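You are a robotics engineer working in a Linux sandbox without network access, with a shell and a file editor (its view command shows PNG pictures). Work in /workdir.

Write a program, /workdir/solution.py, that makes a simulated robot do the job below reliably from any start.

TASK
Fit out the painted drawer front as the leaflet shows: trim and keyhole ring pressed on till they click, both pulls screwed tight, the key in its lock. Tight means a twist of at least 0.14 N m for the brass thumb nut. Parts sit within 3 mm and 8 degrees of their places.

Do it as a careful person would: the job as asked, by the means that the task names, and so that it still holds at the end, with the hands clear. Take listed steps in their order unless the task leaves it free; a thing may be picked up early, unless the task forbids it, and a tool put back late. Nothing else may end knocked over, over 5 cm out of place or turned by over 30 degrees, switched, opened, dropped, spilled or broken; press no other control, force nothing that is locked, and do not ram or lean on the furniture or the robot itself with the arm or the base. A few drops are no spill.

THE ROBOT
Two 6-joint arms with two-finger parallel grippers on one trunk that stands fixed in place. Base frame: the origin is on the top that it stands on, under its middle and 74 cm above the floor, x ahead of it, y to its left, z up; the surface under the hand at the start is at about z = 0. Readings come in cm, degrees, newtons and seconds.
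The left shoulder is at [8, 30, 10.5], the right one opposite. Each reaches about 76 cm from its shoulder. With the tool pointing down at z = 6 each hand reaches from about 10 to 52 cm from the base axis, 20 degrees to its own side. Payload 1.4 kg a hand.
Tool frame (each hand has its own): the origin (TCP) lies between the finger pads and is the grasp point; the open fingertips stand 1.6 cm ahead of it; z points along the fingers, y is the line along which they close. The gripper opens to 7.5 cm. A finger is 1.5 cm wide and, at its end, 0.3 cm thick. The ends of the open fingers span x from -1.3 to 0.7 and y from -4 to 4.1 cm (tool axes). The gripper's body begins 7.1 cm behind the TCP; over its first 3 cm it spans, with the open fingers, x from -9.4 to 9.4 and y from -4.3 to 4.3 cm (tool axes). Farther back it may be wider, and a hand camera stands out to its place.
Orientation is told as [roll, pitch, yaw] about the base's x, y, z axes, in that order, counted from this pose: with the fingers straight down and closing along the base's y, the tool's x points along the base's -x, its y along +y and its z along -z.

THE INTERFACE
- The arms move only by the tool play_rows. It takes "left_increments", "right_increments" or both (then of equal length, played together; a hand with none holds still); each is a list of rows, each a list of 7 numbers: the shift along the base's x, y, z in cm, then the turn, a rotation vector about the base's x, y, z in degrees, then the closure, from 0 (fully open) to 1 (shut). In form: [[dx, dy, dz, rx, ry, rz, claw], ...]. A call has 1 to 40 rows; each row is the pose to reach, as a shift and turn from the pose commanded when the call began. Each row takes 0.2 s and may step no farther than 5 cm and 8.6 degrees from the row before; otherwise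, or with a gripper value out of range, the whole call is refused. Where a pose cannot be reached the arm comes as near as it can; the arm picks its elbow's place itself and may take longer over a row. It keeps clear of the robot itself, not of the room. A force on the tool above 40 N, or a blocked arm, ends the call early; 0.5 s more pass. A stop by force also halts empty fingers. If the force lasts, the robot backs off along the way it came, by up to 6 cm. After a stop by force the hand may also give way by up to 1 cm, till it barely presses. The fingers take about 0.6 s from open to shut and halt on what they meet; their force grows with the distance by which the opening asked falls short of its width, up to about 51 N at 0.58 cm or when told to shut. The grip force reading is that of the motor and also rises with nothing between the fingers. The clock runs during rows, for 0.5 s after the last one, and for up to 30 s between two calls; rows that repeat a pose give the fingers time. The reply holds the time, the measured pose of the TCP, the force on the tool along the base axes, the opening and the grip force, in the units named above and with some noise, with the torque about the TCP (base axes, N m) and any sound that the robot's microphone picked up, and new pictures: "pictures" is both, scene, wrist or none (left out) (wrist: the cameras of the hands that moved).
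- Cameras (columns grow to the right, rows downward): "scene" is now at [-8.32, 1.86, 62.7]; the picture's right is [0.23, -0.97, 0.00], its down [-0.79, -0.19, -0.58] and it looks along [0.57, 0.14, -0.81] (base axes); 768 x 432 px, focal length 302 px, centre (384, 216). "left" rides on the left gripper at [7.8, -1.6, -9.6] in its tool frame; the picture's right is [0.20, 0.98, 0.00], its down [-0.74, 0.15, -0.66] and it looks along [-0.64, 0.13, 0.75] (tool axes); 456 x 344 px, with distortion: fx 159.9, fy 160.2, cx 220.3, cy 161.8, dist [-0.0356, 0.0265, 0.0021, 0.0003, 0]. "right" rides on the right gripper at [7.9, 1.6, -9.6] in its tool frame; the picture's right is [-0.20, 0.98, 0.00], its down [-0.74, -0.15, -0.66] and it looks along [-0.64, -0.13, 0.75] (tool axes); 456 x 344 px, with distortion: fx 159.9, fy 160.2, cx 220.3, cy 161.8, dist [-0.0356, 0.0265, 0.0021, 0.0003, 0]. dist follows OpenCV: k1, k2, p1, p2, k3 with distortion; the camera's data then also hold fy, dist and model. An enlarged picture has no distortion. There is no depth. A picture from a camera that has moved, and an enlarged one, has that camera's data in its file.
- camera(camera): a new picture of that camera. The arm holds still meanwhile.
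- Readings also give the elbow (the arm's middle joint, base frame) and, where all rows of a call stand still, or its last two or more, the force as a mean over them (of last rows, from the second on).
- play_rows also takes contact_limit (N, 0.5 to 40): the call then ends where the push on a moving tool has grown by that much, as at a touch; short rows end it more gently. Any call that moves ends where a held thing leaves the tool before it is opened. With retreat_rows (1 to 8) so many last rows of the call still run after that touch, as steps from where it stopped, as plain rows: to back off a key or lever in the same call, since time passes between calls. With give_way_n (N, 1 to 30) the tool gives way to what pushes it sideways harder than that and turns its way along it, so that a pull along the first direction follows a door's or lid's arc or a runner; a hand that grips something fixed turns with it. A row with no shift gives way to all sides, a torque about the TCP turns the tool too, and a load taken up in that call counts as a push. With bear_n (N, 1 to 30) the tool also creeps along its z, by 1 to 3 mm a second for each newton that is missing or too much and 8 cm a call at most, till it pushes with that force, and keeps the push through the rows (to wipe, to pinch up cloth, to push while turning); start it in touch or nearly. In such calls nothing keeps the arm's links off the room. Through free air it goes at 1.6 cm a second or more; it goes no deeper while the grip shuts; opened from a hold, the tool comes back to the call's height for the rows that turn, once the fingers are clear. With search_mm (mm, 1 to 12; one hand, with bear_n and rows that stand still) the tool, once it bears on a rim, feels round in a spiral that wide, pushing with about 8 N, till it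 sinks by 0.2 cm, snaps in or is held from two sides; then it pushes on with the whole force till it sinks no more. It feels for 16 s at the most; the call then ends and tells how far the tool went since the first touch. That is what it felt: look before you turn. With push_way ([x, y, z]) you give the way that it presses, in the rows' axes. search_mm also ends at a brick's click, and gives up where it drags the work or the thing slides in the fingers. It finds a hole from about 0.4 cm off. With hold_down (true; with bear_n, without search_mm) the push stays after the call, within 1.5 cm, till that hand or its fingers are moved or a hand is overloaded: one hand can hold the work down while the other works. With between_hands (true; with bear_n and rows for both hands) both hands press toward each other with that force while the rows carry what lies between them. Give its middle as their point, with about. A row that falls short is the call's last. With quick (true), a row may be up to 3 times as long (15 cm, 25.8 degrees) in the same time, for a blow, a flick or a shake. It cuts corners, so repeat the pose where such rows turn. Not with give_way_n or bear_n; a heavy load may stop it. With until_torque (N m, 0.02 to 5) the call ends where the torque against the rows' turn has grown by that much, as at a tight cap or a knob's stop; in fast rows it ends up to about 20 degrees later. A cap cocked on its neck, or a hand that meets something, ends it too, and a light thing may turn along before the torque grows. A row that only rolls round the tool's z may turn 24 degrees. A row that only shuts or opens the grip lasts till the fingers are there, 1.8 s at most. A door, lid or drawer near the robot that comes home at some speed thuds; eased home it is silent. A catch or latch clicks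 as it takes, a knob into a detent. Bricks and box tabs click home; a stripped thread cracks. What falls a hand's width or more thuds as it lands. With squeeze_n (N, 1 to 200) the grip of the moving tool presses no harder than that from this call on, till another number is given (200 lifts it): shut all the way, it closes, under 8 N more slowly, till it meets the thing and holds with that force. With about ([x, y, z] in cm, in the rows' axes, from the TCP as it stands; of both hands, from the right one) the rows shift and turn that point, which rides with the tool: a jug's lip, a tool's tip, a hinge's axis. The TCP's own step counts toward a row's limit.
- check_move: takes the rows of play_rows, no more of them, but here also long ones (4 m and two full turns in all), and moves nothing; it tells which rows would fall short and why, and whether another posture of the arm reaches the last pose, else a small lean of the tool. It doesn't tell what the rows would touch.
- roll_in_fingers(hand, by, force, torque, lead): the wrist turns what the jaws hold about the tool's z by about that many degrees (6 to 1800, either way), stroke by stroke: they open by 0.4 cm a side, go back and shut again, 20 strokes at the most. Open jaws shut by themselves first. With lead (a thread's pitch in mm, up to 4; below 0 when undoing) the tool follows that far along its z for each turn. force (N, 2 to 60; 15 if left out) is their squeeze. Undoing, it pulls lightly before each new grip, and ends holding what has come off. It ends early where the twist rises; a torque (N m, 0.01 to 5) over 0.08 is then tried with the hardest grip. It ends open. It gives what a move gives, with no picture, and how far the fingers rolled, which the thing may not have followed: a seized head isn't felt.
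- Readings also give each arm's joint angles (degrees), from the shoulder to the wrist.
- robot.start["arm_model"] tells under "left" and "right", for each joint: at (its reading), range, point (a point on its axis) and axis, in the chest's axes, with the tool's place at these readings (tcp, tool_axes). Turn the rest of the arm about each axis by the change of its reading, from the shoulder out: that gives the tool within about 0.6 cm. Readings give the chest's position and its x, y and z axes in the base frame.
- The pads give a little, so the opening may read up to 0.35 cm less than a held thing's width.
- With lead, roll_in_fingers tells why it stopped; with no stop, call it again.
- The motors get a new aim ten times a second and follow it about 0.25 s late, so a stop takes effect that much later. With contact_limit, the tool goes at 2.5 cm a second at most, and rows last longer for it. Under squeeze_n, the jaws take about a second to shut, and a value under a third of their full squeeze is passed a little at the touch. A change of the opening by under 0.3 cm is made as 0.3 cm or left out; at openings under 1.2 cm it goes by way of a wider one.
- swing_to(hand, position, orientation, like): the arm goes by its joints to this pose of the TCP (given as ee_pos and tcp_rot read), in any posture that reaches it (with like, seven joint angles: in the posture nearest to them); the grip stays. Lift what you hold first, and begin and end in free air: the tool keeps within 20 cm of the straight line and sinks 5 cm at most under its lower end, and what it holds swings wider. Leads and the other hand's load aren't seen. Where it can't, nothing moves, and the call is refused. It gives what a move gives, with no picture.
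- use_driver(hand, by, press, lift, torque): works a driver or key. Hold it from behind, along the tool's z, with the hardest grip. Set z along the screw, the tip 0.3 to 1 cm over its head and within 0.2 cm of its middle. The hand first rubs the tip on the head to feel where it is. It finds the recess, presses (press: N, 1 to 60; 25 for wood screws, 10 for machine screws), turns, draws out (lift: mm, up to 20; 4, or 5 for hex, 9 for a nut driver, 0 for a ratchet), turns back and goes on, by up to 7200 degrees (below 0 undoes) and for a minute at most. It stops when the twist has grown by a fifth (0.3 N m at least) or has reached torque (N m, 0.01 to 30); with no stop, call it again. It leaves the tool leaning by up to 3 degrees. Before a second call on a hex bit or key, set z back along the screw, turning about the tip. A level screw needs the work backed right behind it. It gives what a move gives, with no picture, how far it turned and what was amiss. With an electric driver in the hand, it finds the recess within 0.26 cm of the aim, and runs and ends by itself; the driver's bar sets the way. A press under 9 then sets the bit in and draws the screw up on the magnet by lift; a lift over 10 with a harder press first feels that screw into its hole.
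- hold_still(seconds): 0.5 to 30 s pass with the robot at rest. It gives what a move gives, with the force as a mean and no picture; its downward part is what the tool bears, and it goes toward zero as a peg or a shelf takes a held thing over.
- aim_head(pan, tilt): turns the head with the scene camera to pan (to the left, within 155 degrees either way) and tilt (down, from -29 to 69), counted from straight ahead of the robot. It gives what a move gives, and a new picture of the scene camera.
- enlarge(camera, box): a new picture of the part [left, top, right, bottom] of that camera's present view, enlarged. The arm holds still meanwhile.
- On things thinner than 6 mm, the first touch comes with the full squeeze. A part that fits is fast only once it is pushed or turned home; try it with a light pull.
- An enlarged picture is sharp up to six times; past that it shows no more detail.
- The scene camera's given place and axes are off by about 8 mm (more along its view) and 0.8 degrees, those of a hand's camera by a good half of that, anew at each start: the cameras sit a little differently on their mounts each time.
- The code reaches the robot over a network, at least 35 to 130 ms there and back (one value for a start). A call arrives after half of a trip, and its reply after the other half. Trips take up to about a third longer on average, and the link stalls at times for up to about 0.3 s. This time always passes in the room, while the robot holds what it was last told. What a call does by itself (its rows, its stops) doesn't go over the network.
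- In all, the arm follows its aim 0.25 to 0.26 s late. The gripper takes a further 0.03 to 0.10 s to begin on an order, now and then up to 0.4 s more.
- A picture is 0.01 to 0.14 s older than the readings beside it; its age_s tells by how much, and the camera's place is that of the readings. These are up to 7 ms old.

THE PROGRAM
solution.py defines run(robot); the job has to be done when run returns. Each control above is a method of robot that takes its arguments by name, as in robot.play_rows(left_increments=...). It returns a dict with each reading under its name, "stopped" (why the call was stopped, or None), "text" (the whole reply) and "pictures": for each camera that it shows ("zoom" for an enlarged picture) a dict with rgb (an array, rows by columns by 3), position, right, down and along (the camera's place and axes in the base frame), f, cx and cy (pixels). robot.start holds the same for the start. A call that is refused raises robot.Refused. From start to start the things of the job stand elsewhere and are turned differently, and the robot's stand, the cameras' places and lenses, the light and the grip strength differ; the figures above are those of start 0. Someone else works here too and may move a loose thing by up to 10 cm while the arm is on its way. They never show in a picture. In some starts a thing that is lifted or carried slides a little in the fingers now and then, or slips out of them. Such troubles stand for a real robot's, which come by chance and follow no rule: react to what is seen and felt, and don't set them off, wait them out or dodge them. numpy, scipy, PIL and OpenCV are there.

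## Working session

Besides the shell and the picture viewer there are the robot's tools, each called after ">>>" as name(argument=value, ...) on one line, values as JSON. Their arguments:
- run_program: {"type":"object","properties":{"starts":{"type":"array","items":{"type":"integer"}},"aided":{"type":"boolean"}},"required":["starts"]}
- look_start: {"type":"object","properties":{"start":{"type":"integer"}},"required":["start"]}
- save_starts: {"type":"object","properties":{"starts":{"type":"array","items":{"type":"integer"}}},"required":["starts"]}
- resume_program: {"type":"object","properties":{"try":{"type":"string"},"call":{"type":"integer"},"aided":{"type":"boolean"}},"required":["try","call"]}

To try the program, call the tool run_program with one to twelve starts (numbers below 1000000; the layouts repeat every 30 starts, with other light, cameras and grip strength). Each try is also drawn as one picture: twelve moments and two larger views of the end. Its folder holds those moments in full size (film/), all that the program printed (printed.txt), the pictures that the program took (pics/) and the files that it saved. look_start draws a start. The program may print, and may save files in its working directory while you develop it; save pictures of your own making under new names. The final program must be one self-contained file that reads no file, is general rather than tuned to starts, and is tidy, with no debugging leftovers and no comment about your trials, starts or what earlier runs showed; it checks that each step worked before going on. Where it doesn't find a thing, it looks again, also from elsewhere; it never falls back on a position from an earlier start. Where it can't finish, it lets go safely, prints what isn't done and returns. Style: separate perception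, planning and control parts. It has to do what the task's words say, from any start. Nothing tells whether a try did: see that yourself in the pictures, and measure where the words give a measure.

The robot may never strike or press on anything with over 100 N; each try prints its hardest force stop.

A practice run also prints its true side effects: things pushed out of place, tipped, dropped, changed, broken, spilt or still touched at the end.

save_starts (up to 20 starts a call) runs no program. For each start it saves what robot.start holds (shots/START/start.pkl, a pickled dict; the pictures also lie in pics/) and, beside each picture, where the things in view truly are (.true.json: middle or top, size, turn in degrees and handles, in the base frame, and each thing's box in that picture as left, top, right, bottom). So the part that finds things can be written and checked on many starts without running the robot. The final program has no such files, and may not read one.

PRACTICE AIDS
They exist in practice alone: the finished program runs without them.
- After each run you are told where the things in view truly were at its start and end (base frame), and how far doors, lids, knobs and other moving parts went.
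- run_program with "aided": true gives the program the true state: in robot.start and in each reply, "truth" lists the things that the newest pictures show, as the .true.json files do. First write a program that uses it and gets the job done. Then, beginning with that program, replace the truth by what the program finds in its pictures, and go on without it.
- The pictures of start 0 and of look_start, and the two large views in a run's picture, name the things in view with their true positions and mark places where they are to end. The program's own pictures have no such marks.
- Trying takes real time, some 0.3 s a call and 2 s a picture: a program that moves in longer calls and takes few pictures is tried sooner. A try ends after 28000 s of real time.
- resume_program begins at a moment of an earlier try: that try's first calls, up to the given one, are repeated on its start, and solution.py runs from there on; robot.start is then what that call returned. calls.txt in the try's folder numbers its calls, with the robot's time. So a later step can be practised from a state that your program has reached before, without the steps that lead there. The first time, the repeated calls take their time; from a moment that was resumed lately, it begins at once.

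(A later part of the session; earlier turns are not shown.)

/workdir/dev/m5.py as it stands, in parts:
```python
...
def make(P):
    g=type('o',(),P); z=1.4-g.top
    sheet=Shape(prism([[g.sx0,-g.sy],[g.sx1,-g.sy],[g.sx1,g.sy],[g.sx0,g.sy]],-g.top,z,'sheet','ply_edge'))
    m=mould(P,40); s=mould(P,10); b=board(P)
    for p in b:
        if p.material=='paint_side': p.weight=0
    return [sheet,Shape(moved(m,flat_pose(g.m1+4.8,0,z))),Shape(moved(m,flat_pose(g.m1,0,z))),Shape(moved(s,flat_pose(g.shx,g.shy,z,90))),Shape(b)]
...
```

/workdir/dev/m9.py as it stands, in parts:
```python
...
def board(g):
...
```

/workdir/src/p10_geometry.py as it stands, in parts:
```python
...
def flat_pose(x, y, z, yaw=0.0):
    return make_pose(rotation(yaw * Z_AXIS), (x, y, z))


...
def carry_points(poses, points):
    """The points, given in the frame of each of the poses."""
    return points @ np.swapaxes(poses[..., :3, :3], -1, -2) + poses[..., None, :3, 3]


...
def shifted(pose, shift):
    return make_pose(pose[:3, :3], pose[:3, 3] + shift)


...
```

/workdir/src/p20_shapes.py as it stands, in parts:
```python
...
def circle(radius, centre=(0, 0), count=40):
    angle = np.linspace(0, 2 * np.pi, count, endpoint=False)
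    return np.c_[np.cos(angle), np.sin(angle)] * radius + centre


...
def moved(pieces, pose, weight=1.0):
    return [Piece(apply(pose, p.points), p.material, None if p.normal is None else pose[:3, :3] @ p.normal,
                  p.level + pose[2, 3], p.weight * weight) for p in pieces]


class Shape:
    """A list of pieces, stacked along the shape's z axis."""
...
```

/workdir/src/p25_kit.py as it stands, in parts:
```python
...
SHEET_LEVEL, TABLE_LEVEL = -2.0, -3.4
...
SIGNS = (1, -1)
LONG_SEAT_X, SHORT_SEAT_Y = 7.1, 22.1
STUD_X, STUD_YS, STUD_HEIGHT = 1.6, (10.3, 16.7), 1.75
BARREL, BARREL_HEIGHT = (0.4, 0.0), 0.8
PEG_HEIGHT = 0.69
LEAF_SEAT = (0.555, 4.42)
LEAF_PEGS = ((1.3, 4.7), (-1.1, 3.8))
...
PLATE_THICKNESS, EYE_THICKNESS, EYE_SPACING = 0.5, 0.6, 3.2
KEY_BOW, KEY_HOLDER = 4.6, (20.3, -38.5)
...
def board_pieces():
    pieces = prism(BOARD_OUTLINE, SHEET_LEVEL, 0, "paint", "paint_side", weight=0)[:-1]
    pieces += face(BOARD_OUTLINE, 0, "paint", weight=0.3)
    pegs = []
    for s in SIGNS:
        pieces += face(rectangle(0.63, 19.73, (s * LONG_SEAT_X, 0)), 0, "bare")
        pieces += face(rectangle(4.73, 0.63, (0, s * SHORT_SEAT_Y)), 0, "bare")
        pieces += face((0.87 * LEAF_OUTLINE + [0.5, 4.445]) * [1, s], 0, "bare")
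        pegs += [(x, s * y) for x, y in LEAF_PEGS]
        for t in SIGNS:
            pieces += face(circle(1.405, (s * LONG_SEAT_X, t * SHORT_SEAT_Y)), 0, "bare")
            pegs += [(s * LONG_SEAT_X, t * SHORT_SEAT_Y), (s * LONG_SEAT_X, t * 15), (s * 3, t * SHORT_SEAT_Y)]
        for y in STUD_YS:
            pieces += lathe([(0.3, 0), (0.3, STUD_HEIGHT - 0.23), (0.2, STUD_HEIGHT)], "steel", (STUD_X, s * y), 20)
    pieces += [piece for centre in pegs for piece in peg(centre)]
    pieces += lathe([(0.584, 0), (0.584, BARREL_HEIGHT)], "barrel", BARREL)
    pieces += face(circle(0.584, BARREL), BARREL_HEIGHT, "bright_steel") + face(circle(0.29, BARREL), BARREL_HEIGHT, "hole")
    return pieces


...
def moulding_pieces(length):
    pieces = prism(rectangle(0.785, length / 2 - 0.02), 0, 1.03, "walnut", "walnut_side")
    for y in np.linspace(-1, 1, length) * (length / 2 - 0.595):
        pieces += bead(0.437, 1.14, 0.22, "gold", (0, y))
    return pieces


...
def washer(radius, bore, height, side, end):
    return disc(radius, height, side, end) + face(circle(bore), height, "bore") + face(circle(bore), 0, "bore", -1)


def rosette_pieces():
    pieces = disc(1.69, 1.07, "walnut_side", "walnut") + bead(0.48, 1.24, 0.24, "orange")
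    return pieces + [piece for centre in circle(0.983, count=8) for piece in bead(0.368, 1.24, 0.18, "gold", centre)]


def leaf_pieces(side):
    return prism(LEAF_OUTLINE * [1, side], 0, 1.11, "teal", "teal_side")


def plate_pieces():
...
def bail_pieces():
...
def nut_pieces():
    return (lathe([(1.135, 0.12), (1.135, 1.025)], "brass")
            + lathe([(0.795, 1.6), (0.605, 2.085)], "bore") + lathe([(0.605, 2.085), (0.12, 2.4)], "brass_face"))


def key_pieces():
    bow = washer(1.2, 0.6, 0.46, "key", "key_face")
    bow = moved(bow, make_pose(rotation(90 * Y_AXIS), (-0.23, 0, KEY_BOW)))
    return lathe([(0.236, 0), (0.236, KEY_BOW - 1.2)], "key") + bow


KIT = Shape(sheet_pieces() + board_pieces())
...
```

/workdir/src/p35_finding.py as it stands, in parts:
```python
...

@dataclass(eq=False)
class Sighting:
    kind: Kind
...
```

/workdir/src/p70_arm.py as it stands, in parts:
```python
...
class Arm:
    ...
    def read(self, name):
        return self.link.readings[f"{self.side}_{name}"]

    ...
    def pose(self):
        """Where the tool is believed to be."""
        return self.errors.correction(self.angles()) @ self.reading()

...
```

```bash
cd /workdir && cut -c1-150 runs/013_*/printed.txt | grep -v "truth" | head -120; cat runs/013_*/solution.py | head -40
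```

```text
mount [  8.494  -1.604 -10.357] 0.8183484133461132
  fix left [-0.15 -0.29 -0.16 -1.94 -0.15  1.73] match 0.95 901
mount [ 7.992  1.763 -8.5  ] 0.8590129953434811
  fix right [ 0.03 -0.25 -0.22  0.29  1.24  0.55] match 0.96 924
plan 0.14593673200087495 0.14357336701505594 seat turn 1 grasp yaw -60 lean 0 [-0.05  0.09  1.7 ] 0.06s
PICK keyhole ring
  fix left [ 0.09 -0.12 -0.17 -0.12 -0.18  0.22] match 0.89 324
  look [ 0.    0.01  0.07  0.03 -0.21 -0.02] m0.92 part [20.26 38.35 -2.13] [-0.5 -0.4  0.1] m0.89
  look [ 0.04 -0.18 -0.03  0.09  0.04 -0.19] m0.92 part [20.29 38.33 -2.16] [-0.7 -0.6  0.3] m0.89
  look [ 0.05 -0.01  0.09  0.13 -0.17 -0.16] m0.92 part [20.3  38.31 -2.17] [-0.8 -0.7 -0.7] m0.90
  at [ 0.07 -0.05 -0.04  0.17 -0.15  0.61]
  gap 2.45 51.0 []
  held [ 0.01  0.02  0.03 -0.01 -0.09  0.06] m0.92 dH [ 0.05 -0.02 -0.04 -0.16  0.16 -0.3 ] m0.93 err [20.36 38.31 -2.18]
  gap 2.45 []
  held [ 0.08  0.08  0.09  0.06 -0.29  0.11] m0.89 dH [-0.01 -0.   -0.   -0.12  0.09  0.28] m0.93 err [20.5  38.36  0.32]
PLACE
  fix left [-0.08  0.09 -0.3   0.44  0.04  0.17] match 0.94 1002
  held [-0.16  0.02 -0.03  0.35 -0.14 -0.24] m0.79 dH [-0.01  0.01  0.02  0.48 -0.36 -0.39] m0.95 err [-0.12  0.    2.24  0.71 -0.68 -0.53]
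  held [ 0.02  0.01  0.    0.12 -0.12 -0.1 ] m0.79 dH [ 0.02 -0.01 -0.01 -0.3  -0.18  0.17] m0.97 err [ 0.19 -0.06  1.38 -0.5  -0.81  0.25]
  held [ 0.06  0.04 -0.02 -0.03  0.03  0.18] m0.80 dH [ 0.01  0.01 -0.01 -0.01 -0.09  0.22] m0.96 err [ 0.06  0.04  0.96 -0.06 -0.1   0.45]
  held [ 0.08 -0.01  0.02 -0.11 -0.09  0.1 ] m0.81 dH [ 0.01 -0.01 -0.   -0.   -0.04 -0.33] m0.97 err [ 0.11 -0.02  1.07 -0.18 -0.09 -0.17]
    [ 0.04  0.11  0.99 -0.05  0.19 -0.07] F [-2.8  2.5 -1.5] gap 2.45 ["stopped in row 2 (left hand): the force on the tool changed by as much as was 
  held [-0.04 -0.05  0.   -0.02 -0.02 -0.12] m0.80 dH [-0.02 -0.    0.01  0.1   0.04 -0.36] m0.96 err [-0.02  0.06  1.01  0.03  0.21 -0.56]
  bear 4
    [-0.03 -0.08  0.69 -0.2   0.02 -0.65] F [ 0.8 -0.8  3.4] gap 2.45 []
  held [-0.01  0.1  -0.    0.18  0.07  0.08] m0.80 dH [ 0.01  0.01 -0.   -0.62 -0.34  0.22] m0.97 err [-0.02  0.04  0.68 -0.64 -0.26 -0.35]
  bear 8
    [-0.03  0.03  0.65 -0.71 -0.33 -0.35] F [ 2.2 -1.5  6.9] gap 2.45 []
  held [ 0.01  0.01  0.02  0.01 -0.01  0.  ] m0.80 dH [ 0.   -0.    0.01 -0.01 -0.15 -0.26] m0.96 err [-0.02  0.05  0.68 -0.72 -0.49 -0.61]
  bear 14
    [-0.03  0.06  0.62 -1.83 -1.37 -0.62] F [ 1.4 -1.2 11. ] gap 2.45 []
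  held [ 0.01  0.    0.03  0.   -0.07  0.01] m0.78 dH [-0.   -0.01  0.02 -1.08 -1.17 -0.24] m0.96 err [-0.03  0.05  0.67 -2.9  -2.61 -0.86]
  bear 22
    [-0.08  0.05  0.1  -3.58 -3.07 -0.86] F [-0.6  0.3 16.8] gap 2.45 []
  held [ 0.01  0.01  0.06 -0.06 -0.06  0.01] m0.76 dH [  0.03  -0.05   0.39 -13.01 -13.7    0.16] m0.97 err [ -0.04   0.01   0.54 -16.54 -16.94  -0.77
  bear 30
    [ -0.07   0.04   0.24 -17.04 -17.28  -0.65] F [-1.   0.3 25.1] gap 2.45 []
  held [ 0.03 -0.04  0.13 -0.13 -0.22 -0.09] m0.77 dH [ 0.03 -0.02  0.13  0.14 -0.25 -0.38] m0.96 err [ -0.    -0.02   0.49 -17.09 -17.67  -1.18]
  relieve
    [  0.02  -0.1    0.67 -16.29 -16.92  -1.29] F [-1.8  1.8  6.9] gap 2.45 []
  open [-0.8  0.2  8.5] []
  look [ 0.01  0.01 -0.36  0.3   0.2  -0.01] m0.73 part [ 0.46 -0.06  0.16] [-1.1 -1.4 15. ] m0.92
  RESULT [ 0.06 -0.06  0.16 -0.94 -1.54 -0.02] []
plan 0.3781776054711072 0.2887986675558743 seat turn 0 grasp yaw -90 lean 0 [-0.    0.1   1.25] 0.02s
PICK back plate
  fix left [ 0.14 -0.27 -0.19 -0.15 -0.9  -0.12] match 0.89 282
  look [ 0.1  -0.04 -0.02 -0.02 -0.22 -0.07] m0.83 part [-7.12 34.23 -1.39] [-0.3 -0.2 -0. ] m0.80
  look [-0.    0.08  0.03  0.18 -0.04  0.24] m0.84 part [-7.11 34.2  -1.41] [-0.7 -0.4 -0.1] m0.79
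  look [ 0.03  0.02  0.01  0.05 -0.04  0.01] m0.83 part [-7.11 34.2  -1.38] [-0.7 -0.3 -0.1] m0.80
  at [-0.09 -0.06 -0.12  0.11  0.08 -0.02]
  gap 3.7 50.9 []
  held [ 0.02 -0.02  0.   -0.03 -0.04 -0.07] m0.82 dH [-0.02  0.02  0.04  0.2   0.6  -0.1 ] m0.78 err [-7.11 34.19 -1.34]
  gap 3.7 []
  held [ 0.08  0.02 -0.01  0.05 -0.19  0.01] m0.78 dH [-0.01  0.05  0.03  0.1  -0.06 -0.02] m0.79 err [-7.19 34.21  0.99]
PLACE
  fix left [-0.06  0.03  0.03  0.25  0.1   0.05] match 0.97 683
  held [-0.01  0.03  0.05  0.05  0.02  0.01] m0.96 dH [ 0.01 -0.06 -0.07 -0.42  0.73  0.18] m0.83 err [ 0.2  -0.21  3.03 -0.65  0.41  0.34]
  held [-0.01  0.03 -0.03  0.11  0.07  0.07] m0.95 dH [-0.   -0.   -0.01 -0.06 -0.03 -0.01] m0.83 err [-0.13  0.04  1.87  0.27  0.12 -0.2 ]
  held [ 0.01 -0.08  0.01 -0.03 -0.07 -0.22] m0.95 dH [ 0.   -0.02  0.    0.05 -0.04 -0.02] m0.82 err [-0.14  0.02  1.87  0.18  0.21 -0.14]
  held [-0.02 -0.01 -0.01  0.    0.05  0.  ] m0.96 dH [-0.    0.02 -0.   -0.07 -0.12  0.06] m0.82 err [ 0.03 -0.09  2.03 -0.09 -0.26  0.01]
    [ 0.06 -0.18  1.72 -0.31 -0.55  0.01] F [ 1.  -1.  -0.8] gap 3.7 []
  held [0.01 0.04 0.02 0.03 0.   0.08] m0.95 dH [ 0.01  0.01  0.01  0.02  0.22 -0.03] m0.82 err [ 0.08 -0.14  1.75 -0.26 -0.32  0.06]
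    [ 0.11 -0.14  1.37 -0.38 -0.52  0.15] F [ 0.3 -0.4 -1.2] gap 3.7 []
  held [-0.02 -0.01  0.01  0.01  0.04 -0.06] m0.95 dH [-0.   -0.01 -0.   -0.07 -0.07 -0.  ] m0.82 err [ 0.1  -0.16  1.37 -0.44 -0.56  0.08]
    [ 0.08 -0.14  0.94 -0.45 -0.56  0.09] F [-0.1 -0.5 -0.3] gap 3.7 []
  held [-0.   -0.    0.01 -0.01  0.01 -0.  ] m0.95 dH [ 0.   -0.01 -0.02 -0.31 -0.06 -0.13] m0.79 err [ 0.08 -0.15  0.93 -0.77 -0.61 -0.04]
    [ 0.11 -0.16  0.54 -0.88 -0.61 -0.04] F [-0.3  0.2 -0.5] gap 3.7 []
  held [ 0.   -0.01  0.01  0.02 -0.03  0.  ] m0.94 dH [-0.01  0.01  0.02  0.35  0.16  0.1 ] m0.81 err [ 0.11 -0.17  0.56 -0.5  -0.48  0.06]
  open [-0.5 -0.1  0.3] []
  look [ 0.06  0.02  0.03  0.04 -0.06  0.15] m0.93 part [ 1.64 13.38 -0.19] [-1.2  1.8 -1.1] m0.84
  RESULT [ 0.04 -0.12 -0.19 -1.24  1.8  -1.12] [([1.6, 13.5, 0.7], -91.0, 0), ([-7.2, -34.5, -0.5], -90.0, 0)]
plan 2.157817457055231 2.066774353038115 seat turn 0 grasp yaw -90 lean 12 [-4.3   0.32  1.4 ] 0.02s
PICK bail
  fix left [ 0.15  0.01  0.08  0.19 -0.44 -0.1 ] match 0.89 323
  look [ 0.04  0.04  0.03  0.13 -0.16  0.12] m0.84 part [ 1.01 33.37 -1.54] [0. 0. 0.] m0.95
  look [-0.02  0.03  0.01  0.06  0.    0.04] m0.84 part [ 1.   33.37 -1.54] [0.1 0.  0. ] m0.94
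  look [ 0.03  0.03  0.01  0.02 -0.09  0.1 ] m0.83 part [ 0.97 33.39 -1.5 ] [0.1 0.1 0.1] m0.91
  at [ 0.08 -0.01 -0.03 -0.09 -0.19 -0.07]
  gap 1.48 50.8 []
  held [-0.01 -0.03  0.   -0.05  0.01 -0.06] m0.79 dH [ 0.06 -0.04 -0.01 -0.02 -0.09 -0.06] m0.91 err [ 1.01 33.32 -1.52]
  gap 1.48 []
  held [ 0.11  0.08 -0.02  0.18 -0.22  0.  ] m0.80 dH [ 0.01  0.02 -0.    0.01 -0.13  0.01] m0.94 err [ 0.99 33.18  0.55]
PLACE
  fix left [-0.08  0.08  0.05  0.44  0.03  0.02] match 0.93 811
  held [-0.02 -0.05  0.02  0.09 -0.11 -0.16] m0.84 dH [-0.   -0.01  0.01  0.01 -0.42 -0.02] m0.90 err [ 0.2  -0.26  2.92  0.04 -1.02 -0.4 ]
  held [-0.04  0.    0.02  0.1  -0.07 -0.  ] m0.82 dH [ 0.   -0.01 -0.01 -0.09 -0.1  -0.03] m0.89 err [ 0.01  0.09  1.6   0.43 -0.03  0.06]
  held [-0.01 -0.   -0.    0.02  0.02 -0.  ] m0.83 dH [ 0.    0.   -0.    0.01  0.02 -0.03] m0.88 err [ 0.06  0.08  1.58 -0.05  0.12  0.2 ]
  held [ 0.04  0.04 -0.01  0.02 -0.03  0.07] m0.83 dH [ 0.02  0.02 -0.01 -0.04 -0.02  0.02] m0.89 err [ 0.06  0.07  1.62 -0.08 -0.02  0.22]
    [ 0.15  0.05  1.36 -0.29 -0.21  0.26] F [ 0.8  0.1 -0.5] gap 1.48 []
  held [ 0.01 -0.01  0.   -0.   -0.02 -0.02] m0.80 dH [-0.02 -0.02  0.01  0.05  0.01 -0.  ] m0.88 err [ 0.14  0.03  1.38 -0.25 -0.21  0.24]
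    [ 0.03  0.03  0.94 -0.27 -0.2   0.15] F [-0.1 -0.9 -0.2] gap 1.48 []
  held [ 0.02  0.04 -0.    0.02 -0.01  0.09] m0.77 dH [-0.    0.01  0.01 -0.07  0.08 -0.07] m0.87 err [ 0.05  0.08  0.94 -0.32 -0.13  0.16]
    [ 0.08  0.06  0.38 -0.34  0.07  0.22] F [0.6 0.1 0.2] gap 1.48 []
  held [-0.01  0.    0.01  0.04 -0.03 -0.06] m0.76 dH [-0.01 -0.    0.01  0.04  0.1   0.02] m0.81 err [ 0.07  0.05  0.4  -0.25  0.15  0.18]
    [ 0.07  0.03  0.15 -0.27  0.05  0.1 ] F [-0.1  0.7  1.7] gap 1.48 []
  held [-0.    0.01  0.01 -0.03  0.01  0.07] m0.76 dH [-0.    0.01  0.01  0.18 -0.15  0.06] m0.80 err [ 0.06  0.05  0.18 -0.11 -0.09  0.23]
  open [-0.1 -0.3  0.3] []
  look [-0.03 -0.01 -0.02  0.09 -0.02 -0.01] m0.77 part [ 1.68 13.53  0.51] [ 0.  -0.5  0.2] m0.80
  RESULT [ 0.08  0.03  0.16  0.02 -0.52  0.22] [([-0.4, 13.5, 0.8], -90.0, 0), ([-1.1, -33.5, -1.2], -90.0, 0)]
plan 0.46231495702591385 0.25388942267289444 seat turn 0 grasp yaw 90 lean 0 [-0.   -0.1   5.57] 0.02s
PICK key
  fix right [-0.14  0.24  0.02 -0.02 -0.29  0.2 ] match 0.87 601
  look [ 0.05  0.   -0.1  -0.06  0.16 -0.08] m0.79 part [ 20.28 -38.49  -2.01] [ 0.   0.2 -0.3] m0.58
  look [0.01 0.24 0.01 0.02 0.03 0.33] m0.83 part [ 20.21 -38.5   -1.96] [0.1 0.8 0.3] m0.55
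  look [ 0.02  0.04  0.01  0.03 -0.03  0.04] m0.83 part [ 20.19 -38.53  -1.94] [-0.1  0.8  1.2] m0.69
  at [ 0.09  0.04  0.11  0.02 -0.26 -0.95]
  gap 0.42 51.1 []
  held [ 0.01  0.   -0.01  0.02 -0.02 -0.  ] m0.84 dH [-0.   -0.08 -0.01 -1.02  0.89  0.4 ] m0.46 err [ 20.2  -38.6   -1.96]
  gap 0.42 []
  held [ 0.18  0.11 -0.06  0.01 -0.21  0.15] m0.81 dH [ 0.04  0.13  0.01  1.68 -0.56  0.03] m0.81 err [ 20.41 -38.58   1.84]
PLACE
  fix right [-0.12 -0.16 -0.23 -1.13 -0.19 -0.01] match 0.95 798
  held [ 0.06  0.03  0.03  0.16 -0.1  -0.13] m0.91 dH [ 0.01  0.01 -0.01  0.04  0.   -0.38] m0.52 err [ 0.21  0.11  3.49  1.03 -0.95 -0.98]
  held [ 0.01 -0.08 -0.02 -0.22 -0.08 -0.02] m0.92 dH [ 0.   -0.02  0.01 -0.   -0.19  0.09] m0.44 err [-0.04 -0.14  2.27 -0.31 -0.14  0.1 ]
  held [-0.02  0.    0.   -0.04  0.01  0.02] m0.91 dH [-0.01  0.01  0.01 -0.05  0.07  0.04] m0.33 err [-0.05 -0.15  2.04 -0.6   0.05  0.16]
  held [-0.09  0.03 -0.02 -0.11  0.04  0.16] m0.91 dH [-0.01  0.   -0.    0.09 -0.09 -0.05] m0.44 err [ 0.01 -0.05  1.98 -0.31 -0.01  0.07]
    [-0.08 -0.04  1.42 -0.47  0.01  0.17] F [0.4 0.3 0.9] gap 0.42 []
  held [ 0.05 -0.01 -0.02 -0.02 -0.04 -0.06] m0.91 dH [ 0.03 -0.01 -0.02 -0.24  0.06  0.05] m0.41 err [-0.   -0.06  1.39 -0.73  0.03  0.16]
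    [ 0.   -0.07  0.83 -0.79  0.04  0.16] F [0.8 1.  0.2] gap 0.42 []
  held [-0.   -0.    0.02  0.    0.02 -0.  ] m0.90 dH [ 0.07  0.25  0.1   1.93 -0.62  0.32] m0.43 err [ 0.06  0.18  0.95  1.14 -0.56  0.47]
import sys
sys.path.insert(0,'/workdir/dev')
from exp2 import *
def run(robot):
    rob,link,L,R=setup(robot)
    try:
        W=Exp(rob,L,R); W.start()
        W.job(L,RING,flat_pose(20.2,38.45,SHEET_LEVEL),RING.seats[0])
        H,seat=W.lay(L,PLATE,flat_pose(-7.2,34.5,SHEET_LEVEL+.8),PLATE.seats[0],.5); W.release(L,PLATE,H,seat)
        H,seat=W.lay(L,BAIL,flat_pose(1.05,33.5,SHEET_LEVEL+.4),BAIL.seats[0],.1); W.release(L,BAIL,H,seat)
        W.park(L)
        H,seat=W.lay(R,KEY,flat_pose(20.3,-38.5,SHEET_LEVEL),KEY.seats[0],-1); W.release(R,KEY,H,seat)
        W.park(R)
        P=flat_pose(15.3,39,SHEET_LEVEL); g,seat=W.plan(L,NUT,P,NUT.seats[1]); H=W.pick(L,NUT,P,g); H=W.hover(L,NUT,H,seat)
        r=L.shift(np.array([0,0,-1.5,0,0,0]),.06,contact_limit=3); W.show(L,H,seat,r); H=W.look_held(L,NUT,H,seat)
        r=L.play([np.zeros(6)]*10,bear_n=5); W.show(L,H,seat,r); H=W.look_held(L,NUT,H,seat)
        print('NUT CALL',len(rob.log))
        r=L.call('roll_in_fingers',hand='left',by=360,force=15,torque=.2,lead=1); print(r['text']); H=W.look_held(L,NUT,H,seat); print(W.truth('nut'))
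    finally: rob.save(); pickle.dump(W.log,open('W.pkl','wb'))
```

```bash
cd /workdir && cp -r src /tmp/src_old && cat > src/p27_parts.py <<'E'


@dataclass(eq=False)
class Kind:
    """A kind of part. Its frame has its origin under it and z up, as it sits on the board."""
    name: str
    shape: Shape
    fixing: str            # "click", "lay", "screw" or "insert"
    seats: list            # its places on the board
    holes: list            # where it goes over its pegs, studs or barrel
    entry: float           # the height above its seat at which it first meets them
    symmetry: int          # how many turns about z leave it looking the same
    pinches: list          # (middle of the pads, the tool's turns about z, width, cost); turn 0 closes along y
    floor: float = 0.25    # fingertips that come from above stay over this
    drop: float = 0.0      # it is let go this high above its seat
    rests: tuple = (0,)    # the tilts about y at which it may be found
    stops: tuple = (0,)    # the tilts at which it may be put down for a new grasp
    rights: float = 0.0    # let go at this tilt, it still falls back on its base

    @property
    def spins(self):
        """The turns about z that stand in for further pinches of a round part."""
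        return self.symmetry if self.symmetry > 2 else 1


@dataclass(eq=False)
class Part:
    kind: Kind
    pose: np.ndarray
    quality: float = 0.5   # how well a picture has shown it to lie so
    evidence: float = 1.0  # how much of that picture it explains
    seat: np.ndarray = None


def across(width, z, *places):
    return [((0, y, z), (90, -90), width, 0.4 * abs(y)) for y in places]


def mirrored(y):
    return [(0, s * y) for s in SIGNS]


PULL_Y = sum(STUD_YS) / 2
NUT_SEAT_Z = PLATE_THICKNESS + EYE_THICKNESS
LONG_MOULDING = Kind(
    "long moulding", Shape(moulding_pieces(40)), "click", [flat_pose(s * LONG_SEAT_X, 0, 0) for s in SIGNS],
    mirrored(LONG_PEG), PEG_HEIGHT, 2, across(1.56, 0.65, 0, 2, -2, 4, -4, 7, -7))
SHORT_MOULDING = Kind(
    "short moulding", Shape(moulding_pieces(10)), "click", [flat_pose(0, s * SHORT_SEAT_Y, 0, 90) for s in SIGNS],
    mirrored(SHORT_PEG), PEG_HEIGHT, 2, across(1.56, 0.65, 0, 1.5, -1.5, 3, -3))
ROSETTE = Kind(
    "rosette", Shape(rosette_pieces()), "click",
    [flat_pose(s * LONG_SEAT_X, t * SHORT_SEAT_Y, 0) for s in SIGNS for t in SIGNS],
    [(0, 0)], PEG_HEIGHT, 8, [((0, 0, 0.65), (0, 15, 30), 3.38, 0)], rests=(0, 37, 90, 180), stops=(0, 90), rights=45)
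LEAVES = [Kind(
    name, Shape(leaf_pieces(s)), "click", [flat_pose(LEAF_SEAT[0], s * LEAF_SEAT[1], 0)],
    (np.array(LEAF_PEGS) - LEAF_SEAT) * [1, s], PEG_HEIGHT, 1, [((0, 0, 0.65), (s * 22, s * 22 + 180), 3.7, 0)])
    for name, s in (("left leaf", 1), ("right leaf", -1))]
RING = Kind(
    "keyhole ring", Shape(washer(1.3, 0.62, 0.9, "brass", "brass_face")), "click", [flat_pose(*BARREL, 0)],
    [(0, 0)], BARREL_HEIGHT, 24, [((0, 0, 0.6), (0,), 2.58, 0)], floor=0.2, rests=(0, 45, 90), rights=45)
PLATE = Kind(
    "back plate", Shape(plate_pieces()), "lay", [flat_pose(STUD_X, s * PULL_Y, 0) for s in SIGNS],
    mirrored(EYE_SPACING), STUD_HEIGHT, 2, across(3.8, 0.2, 0), floor=-0.3, drop=0.55)
BAIL = Kind(
    "bail", Shape(bail_pieces()), "lay", [flat_pose(STUD_X, s * PULL_Y, PLATE_THICKNESS) for s in SIGNS],
    mirrored(EYE_SPACING), STUD_HEIGHT - PLATE_THICKNESS, 1, [((-4.3, 0, 0.3), (90, -90), 1.54, 0)], floor=-0.15, drop=0.15)
NUT = Kind(
    "thumb nut", Shape(nut_pieces()), "screw", [flat_pose(STUD_X, s * y, NUT_SEAT_Z) for s in SIGNS for y in STUD_YS],
    [(0, 0)], STUD_HEIGHT - NUT_SEAT_Z, 24, [((0, 0, 0.6), (0,), 2.2, 0)], floor=0.2, drop=0.55,
    rests=(0, 90, 120), stops=(0, 90), rights=30)
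KEY = Kind(
    "key", Shape(key_pieces()), "insert", [flat_pose(*BARREL, BARREL_HEIGHT - LOCK_DEPTH)], [(0, 0)], LOCK_DEPTH, 2,
    across(0.45, KEY_BOW, 0) + [((x, 0, KEY_BOW), (0, 180), 2.4, 8) for x in (0.3, -0.3)], rests=(0, 90), stops=(90,))
KEY_IN_HOLDER = flat_pose(*KEY_HOLDER, SHEET_LEVEL)
LEAFLET_ORDER = [LONG_MOULDING, SHORT_MOULDING, ROSETTE, *LEAVES, RING, PLATE, BAIL, NUT, KEY]
E
python3 - <<'E'
import re
p='/workdir/src/p25_kit.py'; s=open(p).read()
s=s.replace("LONG_SEAT_X, SHORT_SEAT_Y = 7.1, 22.1\n","LONG_SEAT_X, SHORT_SEAT_Y, LONG_PEG, SHORT_PEG = 7.1, 22.1, 15.0, 3.0\n")
s=s.replace("BARREL, BARREL_HEIGHT = (0.4, 0.0), 0.8","BARREL, BARREL_HEIGHT, LOCK_DEPTH = (0.4, 0.0), 0.8, 2.0")
s=s.replace("(s * LONG_SEAT_X, t * 15), (s * 3, t * SHORT_SEAT_Y)]","(s * LONG_SEAT_X, t * LONG_PEG),\n                     (s * SHORT_PEG, t * SHORT_SEAT_Y)]")
open(p,'w').write(s)
E
cat > src/p28_bench.py <<'E'


class Relief:
    """The heights of things that stand on the table, on a grid."""
    CELL, CORNER, CELLS = 0.15, np.array([-36.0, -66.0]), (560, 880)

    def __init__(self, pieces=()):
        self.heights = np.full(self.CELLS, TABLE_LEVEL, np.float32)
        for piece in sorted(pieces, key=lambda piece: piece.points[:, 2].max()):
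            cells = (((piece.points[:, :2] - self.CORNER) / self.CELL - 0.5)[:, ::-1] * 16).astype(np.int32)
            outline = cv2.convexHull(cells) if piece.normal is None else cells
            cv2.fillPoly(self.heights, [outline], float(piece.points[:, 2].max()), shift=4)
        self.widened = {}

    @classmethod
    def places(cls):
        """The middle of each cell, on the table."""
        grid = (np.stack(np.indices(cls.CELLS, np.float32), axis=-1) + 0.5) * cls.CELL + cls.CORNER
        return np.dstack([grid, np.full(cls.CELLS, TABLE_LEVEL)])

    @classmethod
    def brush(cls, radius):
        size = 2 * int(round(radius / cls.CELL)) + 1
        return cv2.getStructuringElement(cv2.MORPH_ELLIPSE, (size, size))

    def height(self, points, margin=0.0):
        """The greatest height within the margin round each point; with a margin below zero, the least."""
        if margin not in self.widened:
            self.widened[margin] = (cv2.dilate if margin > 0 else cv2.erode)(self.heights, self.brush(abs(margin)))
        rows, columns = (np.clip(((points[..., axis] - self.CORNER[axis]) / self.CELL).astype(int), 0, self.CELLS[axis] - 1)
                         for axis in range(2))
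        return self.widened[margin][rows, columns]

    def clearance(self, points, margin=0.0):
        """How far the lowest point of each set of points stays above things."""
        return (points[..., 2] - self.height(points, margin)).min(axis=-1)

    def landings(self, shape, pose, way):
        """The poses, along the way through the given one, in which the shape comes to lie on something."""
        way = way / -way[2]
        poses = np.array([shifted(pose, way * depth) for depth in np.arange(-6, 6, 0.2)])
        rooms = self.clearance(carry_points(poses, shape.skin), -0.15)
        touches = np.flatnonzero((rooms[:-1] > 0) & (rooms[1:] <= 0))
        return [shifted(poses[index], way * min(rooms[index], 0.2)) for index in touches]

    def flat_spots(self, radius):
        """Places on and in front of the sheet where a disc of that radius would lie flat."""
        spots = np.array(list(itertools.product(np.arange(-18, 20), np.arange(-40, 41))))
        disc = np.vstack([circle(r, count=int(10 * r) + 1) for r in np.arange(radius, 0, -0.6)])
        heights = self.height(spots[:, None] + disc, 0.45)
        return np.c_[spots, heights[:, 0]][np.ptp(heights, axis=1) < 0.05]


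class Bench:
    """What is known to be on the table."""

    def __init__(self):
        self.parts = [Part(KEY, KEY_IN_HOLDER)]
        self.clutter = Relief()
        self.refuted = []
        self.made = {}

    def loose(self, kind=None):
        return [part for part in self.parts if part.seat is None and kind in (None, part.kind)]

    def free_seats(self, kind):
        return [seat for seat in kind.seats if not any(part.seat is seat for part in self.parts)]

    def refute(self, part):
        """Forgets a part that a closer look hasn't found, and distrusts its place."""
        self.parts.remove(part)
        self.refuted.append(part.pose[:3, 3])

    def revise(self, things, outdated):
        """Takes in newly seen things, each a list of the parts that it may be, the likeliest first.

        Each thing becomes one part at most, and of each kind no more are kept than the board has seats for.
        """
        things = things + [[part] for part in self.loose() if part not in outdated]
        options = []
        for index, thing in enumerate(things):
            doubts = sum(np.linalg.norm(place - thing[0].pose[:3, 3]) < 2 for place in self.refuted)
            options += [(part.quality * (part.evidence / thing[0].evidence) ** 2 * 0.7 ** doubts, index, part) for part in thing]
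        chosen = {}
        for merit, index, part in sorted(options, key=lambda option: -option[0]):
            room = len(self.free_seats(part.kind)) - sum(other.kind is part.kind for other in chosen.values())
            if index not in chosen and room > 0 and merit > LEAST_QUALITY:
                chosen[index] = part
        self.parts = [part for part in self.parts if part.seat is not None] + list(chosen.values())

    def remembered(self, make, parts):
        key = (make, *((part.kind.name, part.pose.tobytes(), part.seat is None) for part in parts))
        if key not in self.made:
            pieces = list(KIT.pieces)
            for part in parts:
                pieces += moved(part.kind.shape.pieces, part.pose, 0 if part.seat is None else 0.3)
            self.made = dict([*self.made.items()][-3:] + [(key, make(pieces))])
        return self.made[key]

    def scenery(self, without=()):
        """The kit and the parts as one shape, in which the edges of loose parts don't count."""
        return self.remembered(Shape, [part for part in self.parts if part not in without])

    def relief(self, without=()):
        return self.remembered(Relief, [part for part in self.parts if part not in without])
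E
python3 - <<'E'
p='/workdir/src/p27_parts.py'; s=open(p).read()
s=s.replace('''@dataclass(eq=False)
class Part:''','''LEAST_QUALITY, SURE_QUALITY = 0.3, 0.72


@dataclass(eq=False)
class Part:''')
open(p,'w').write(s)
E
```

```text
(no output)
```

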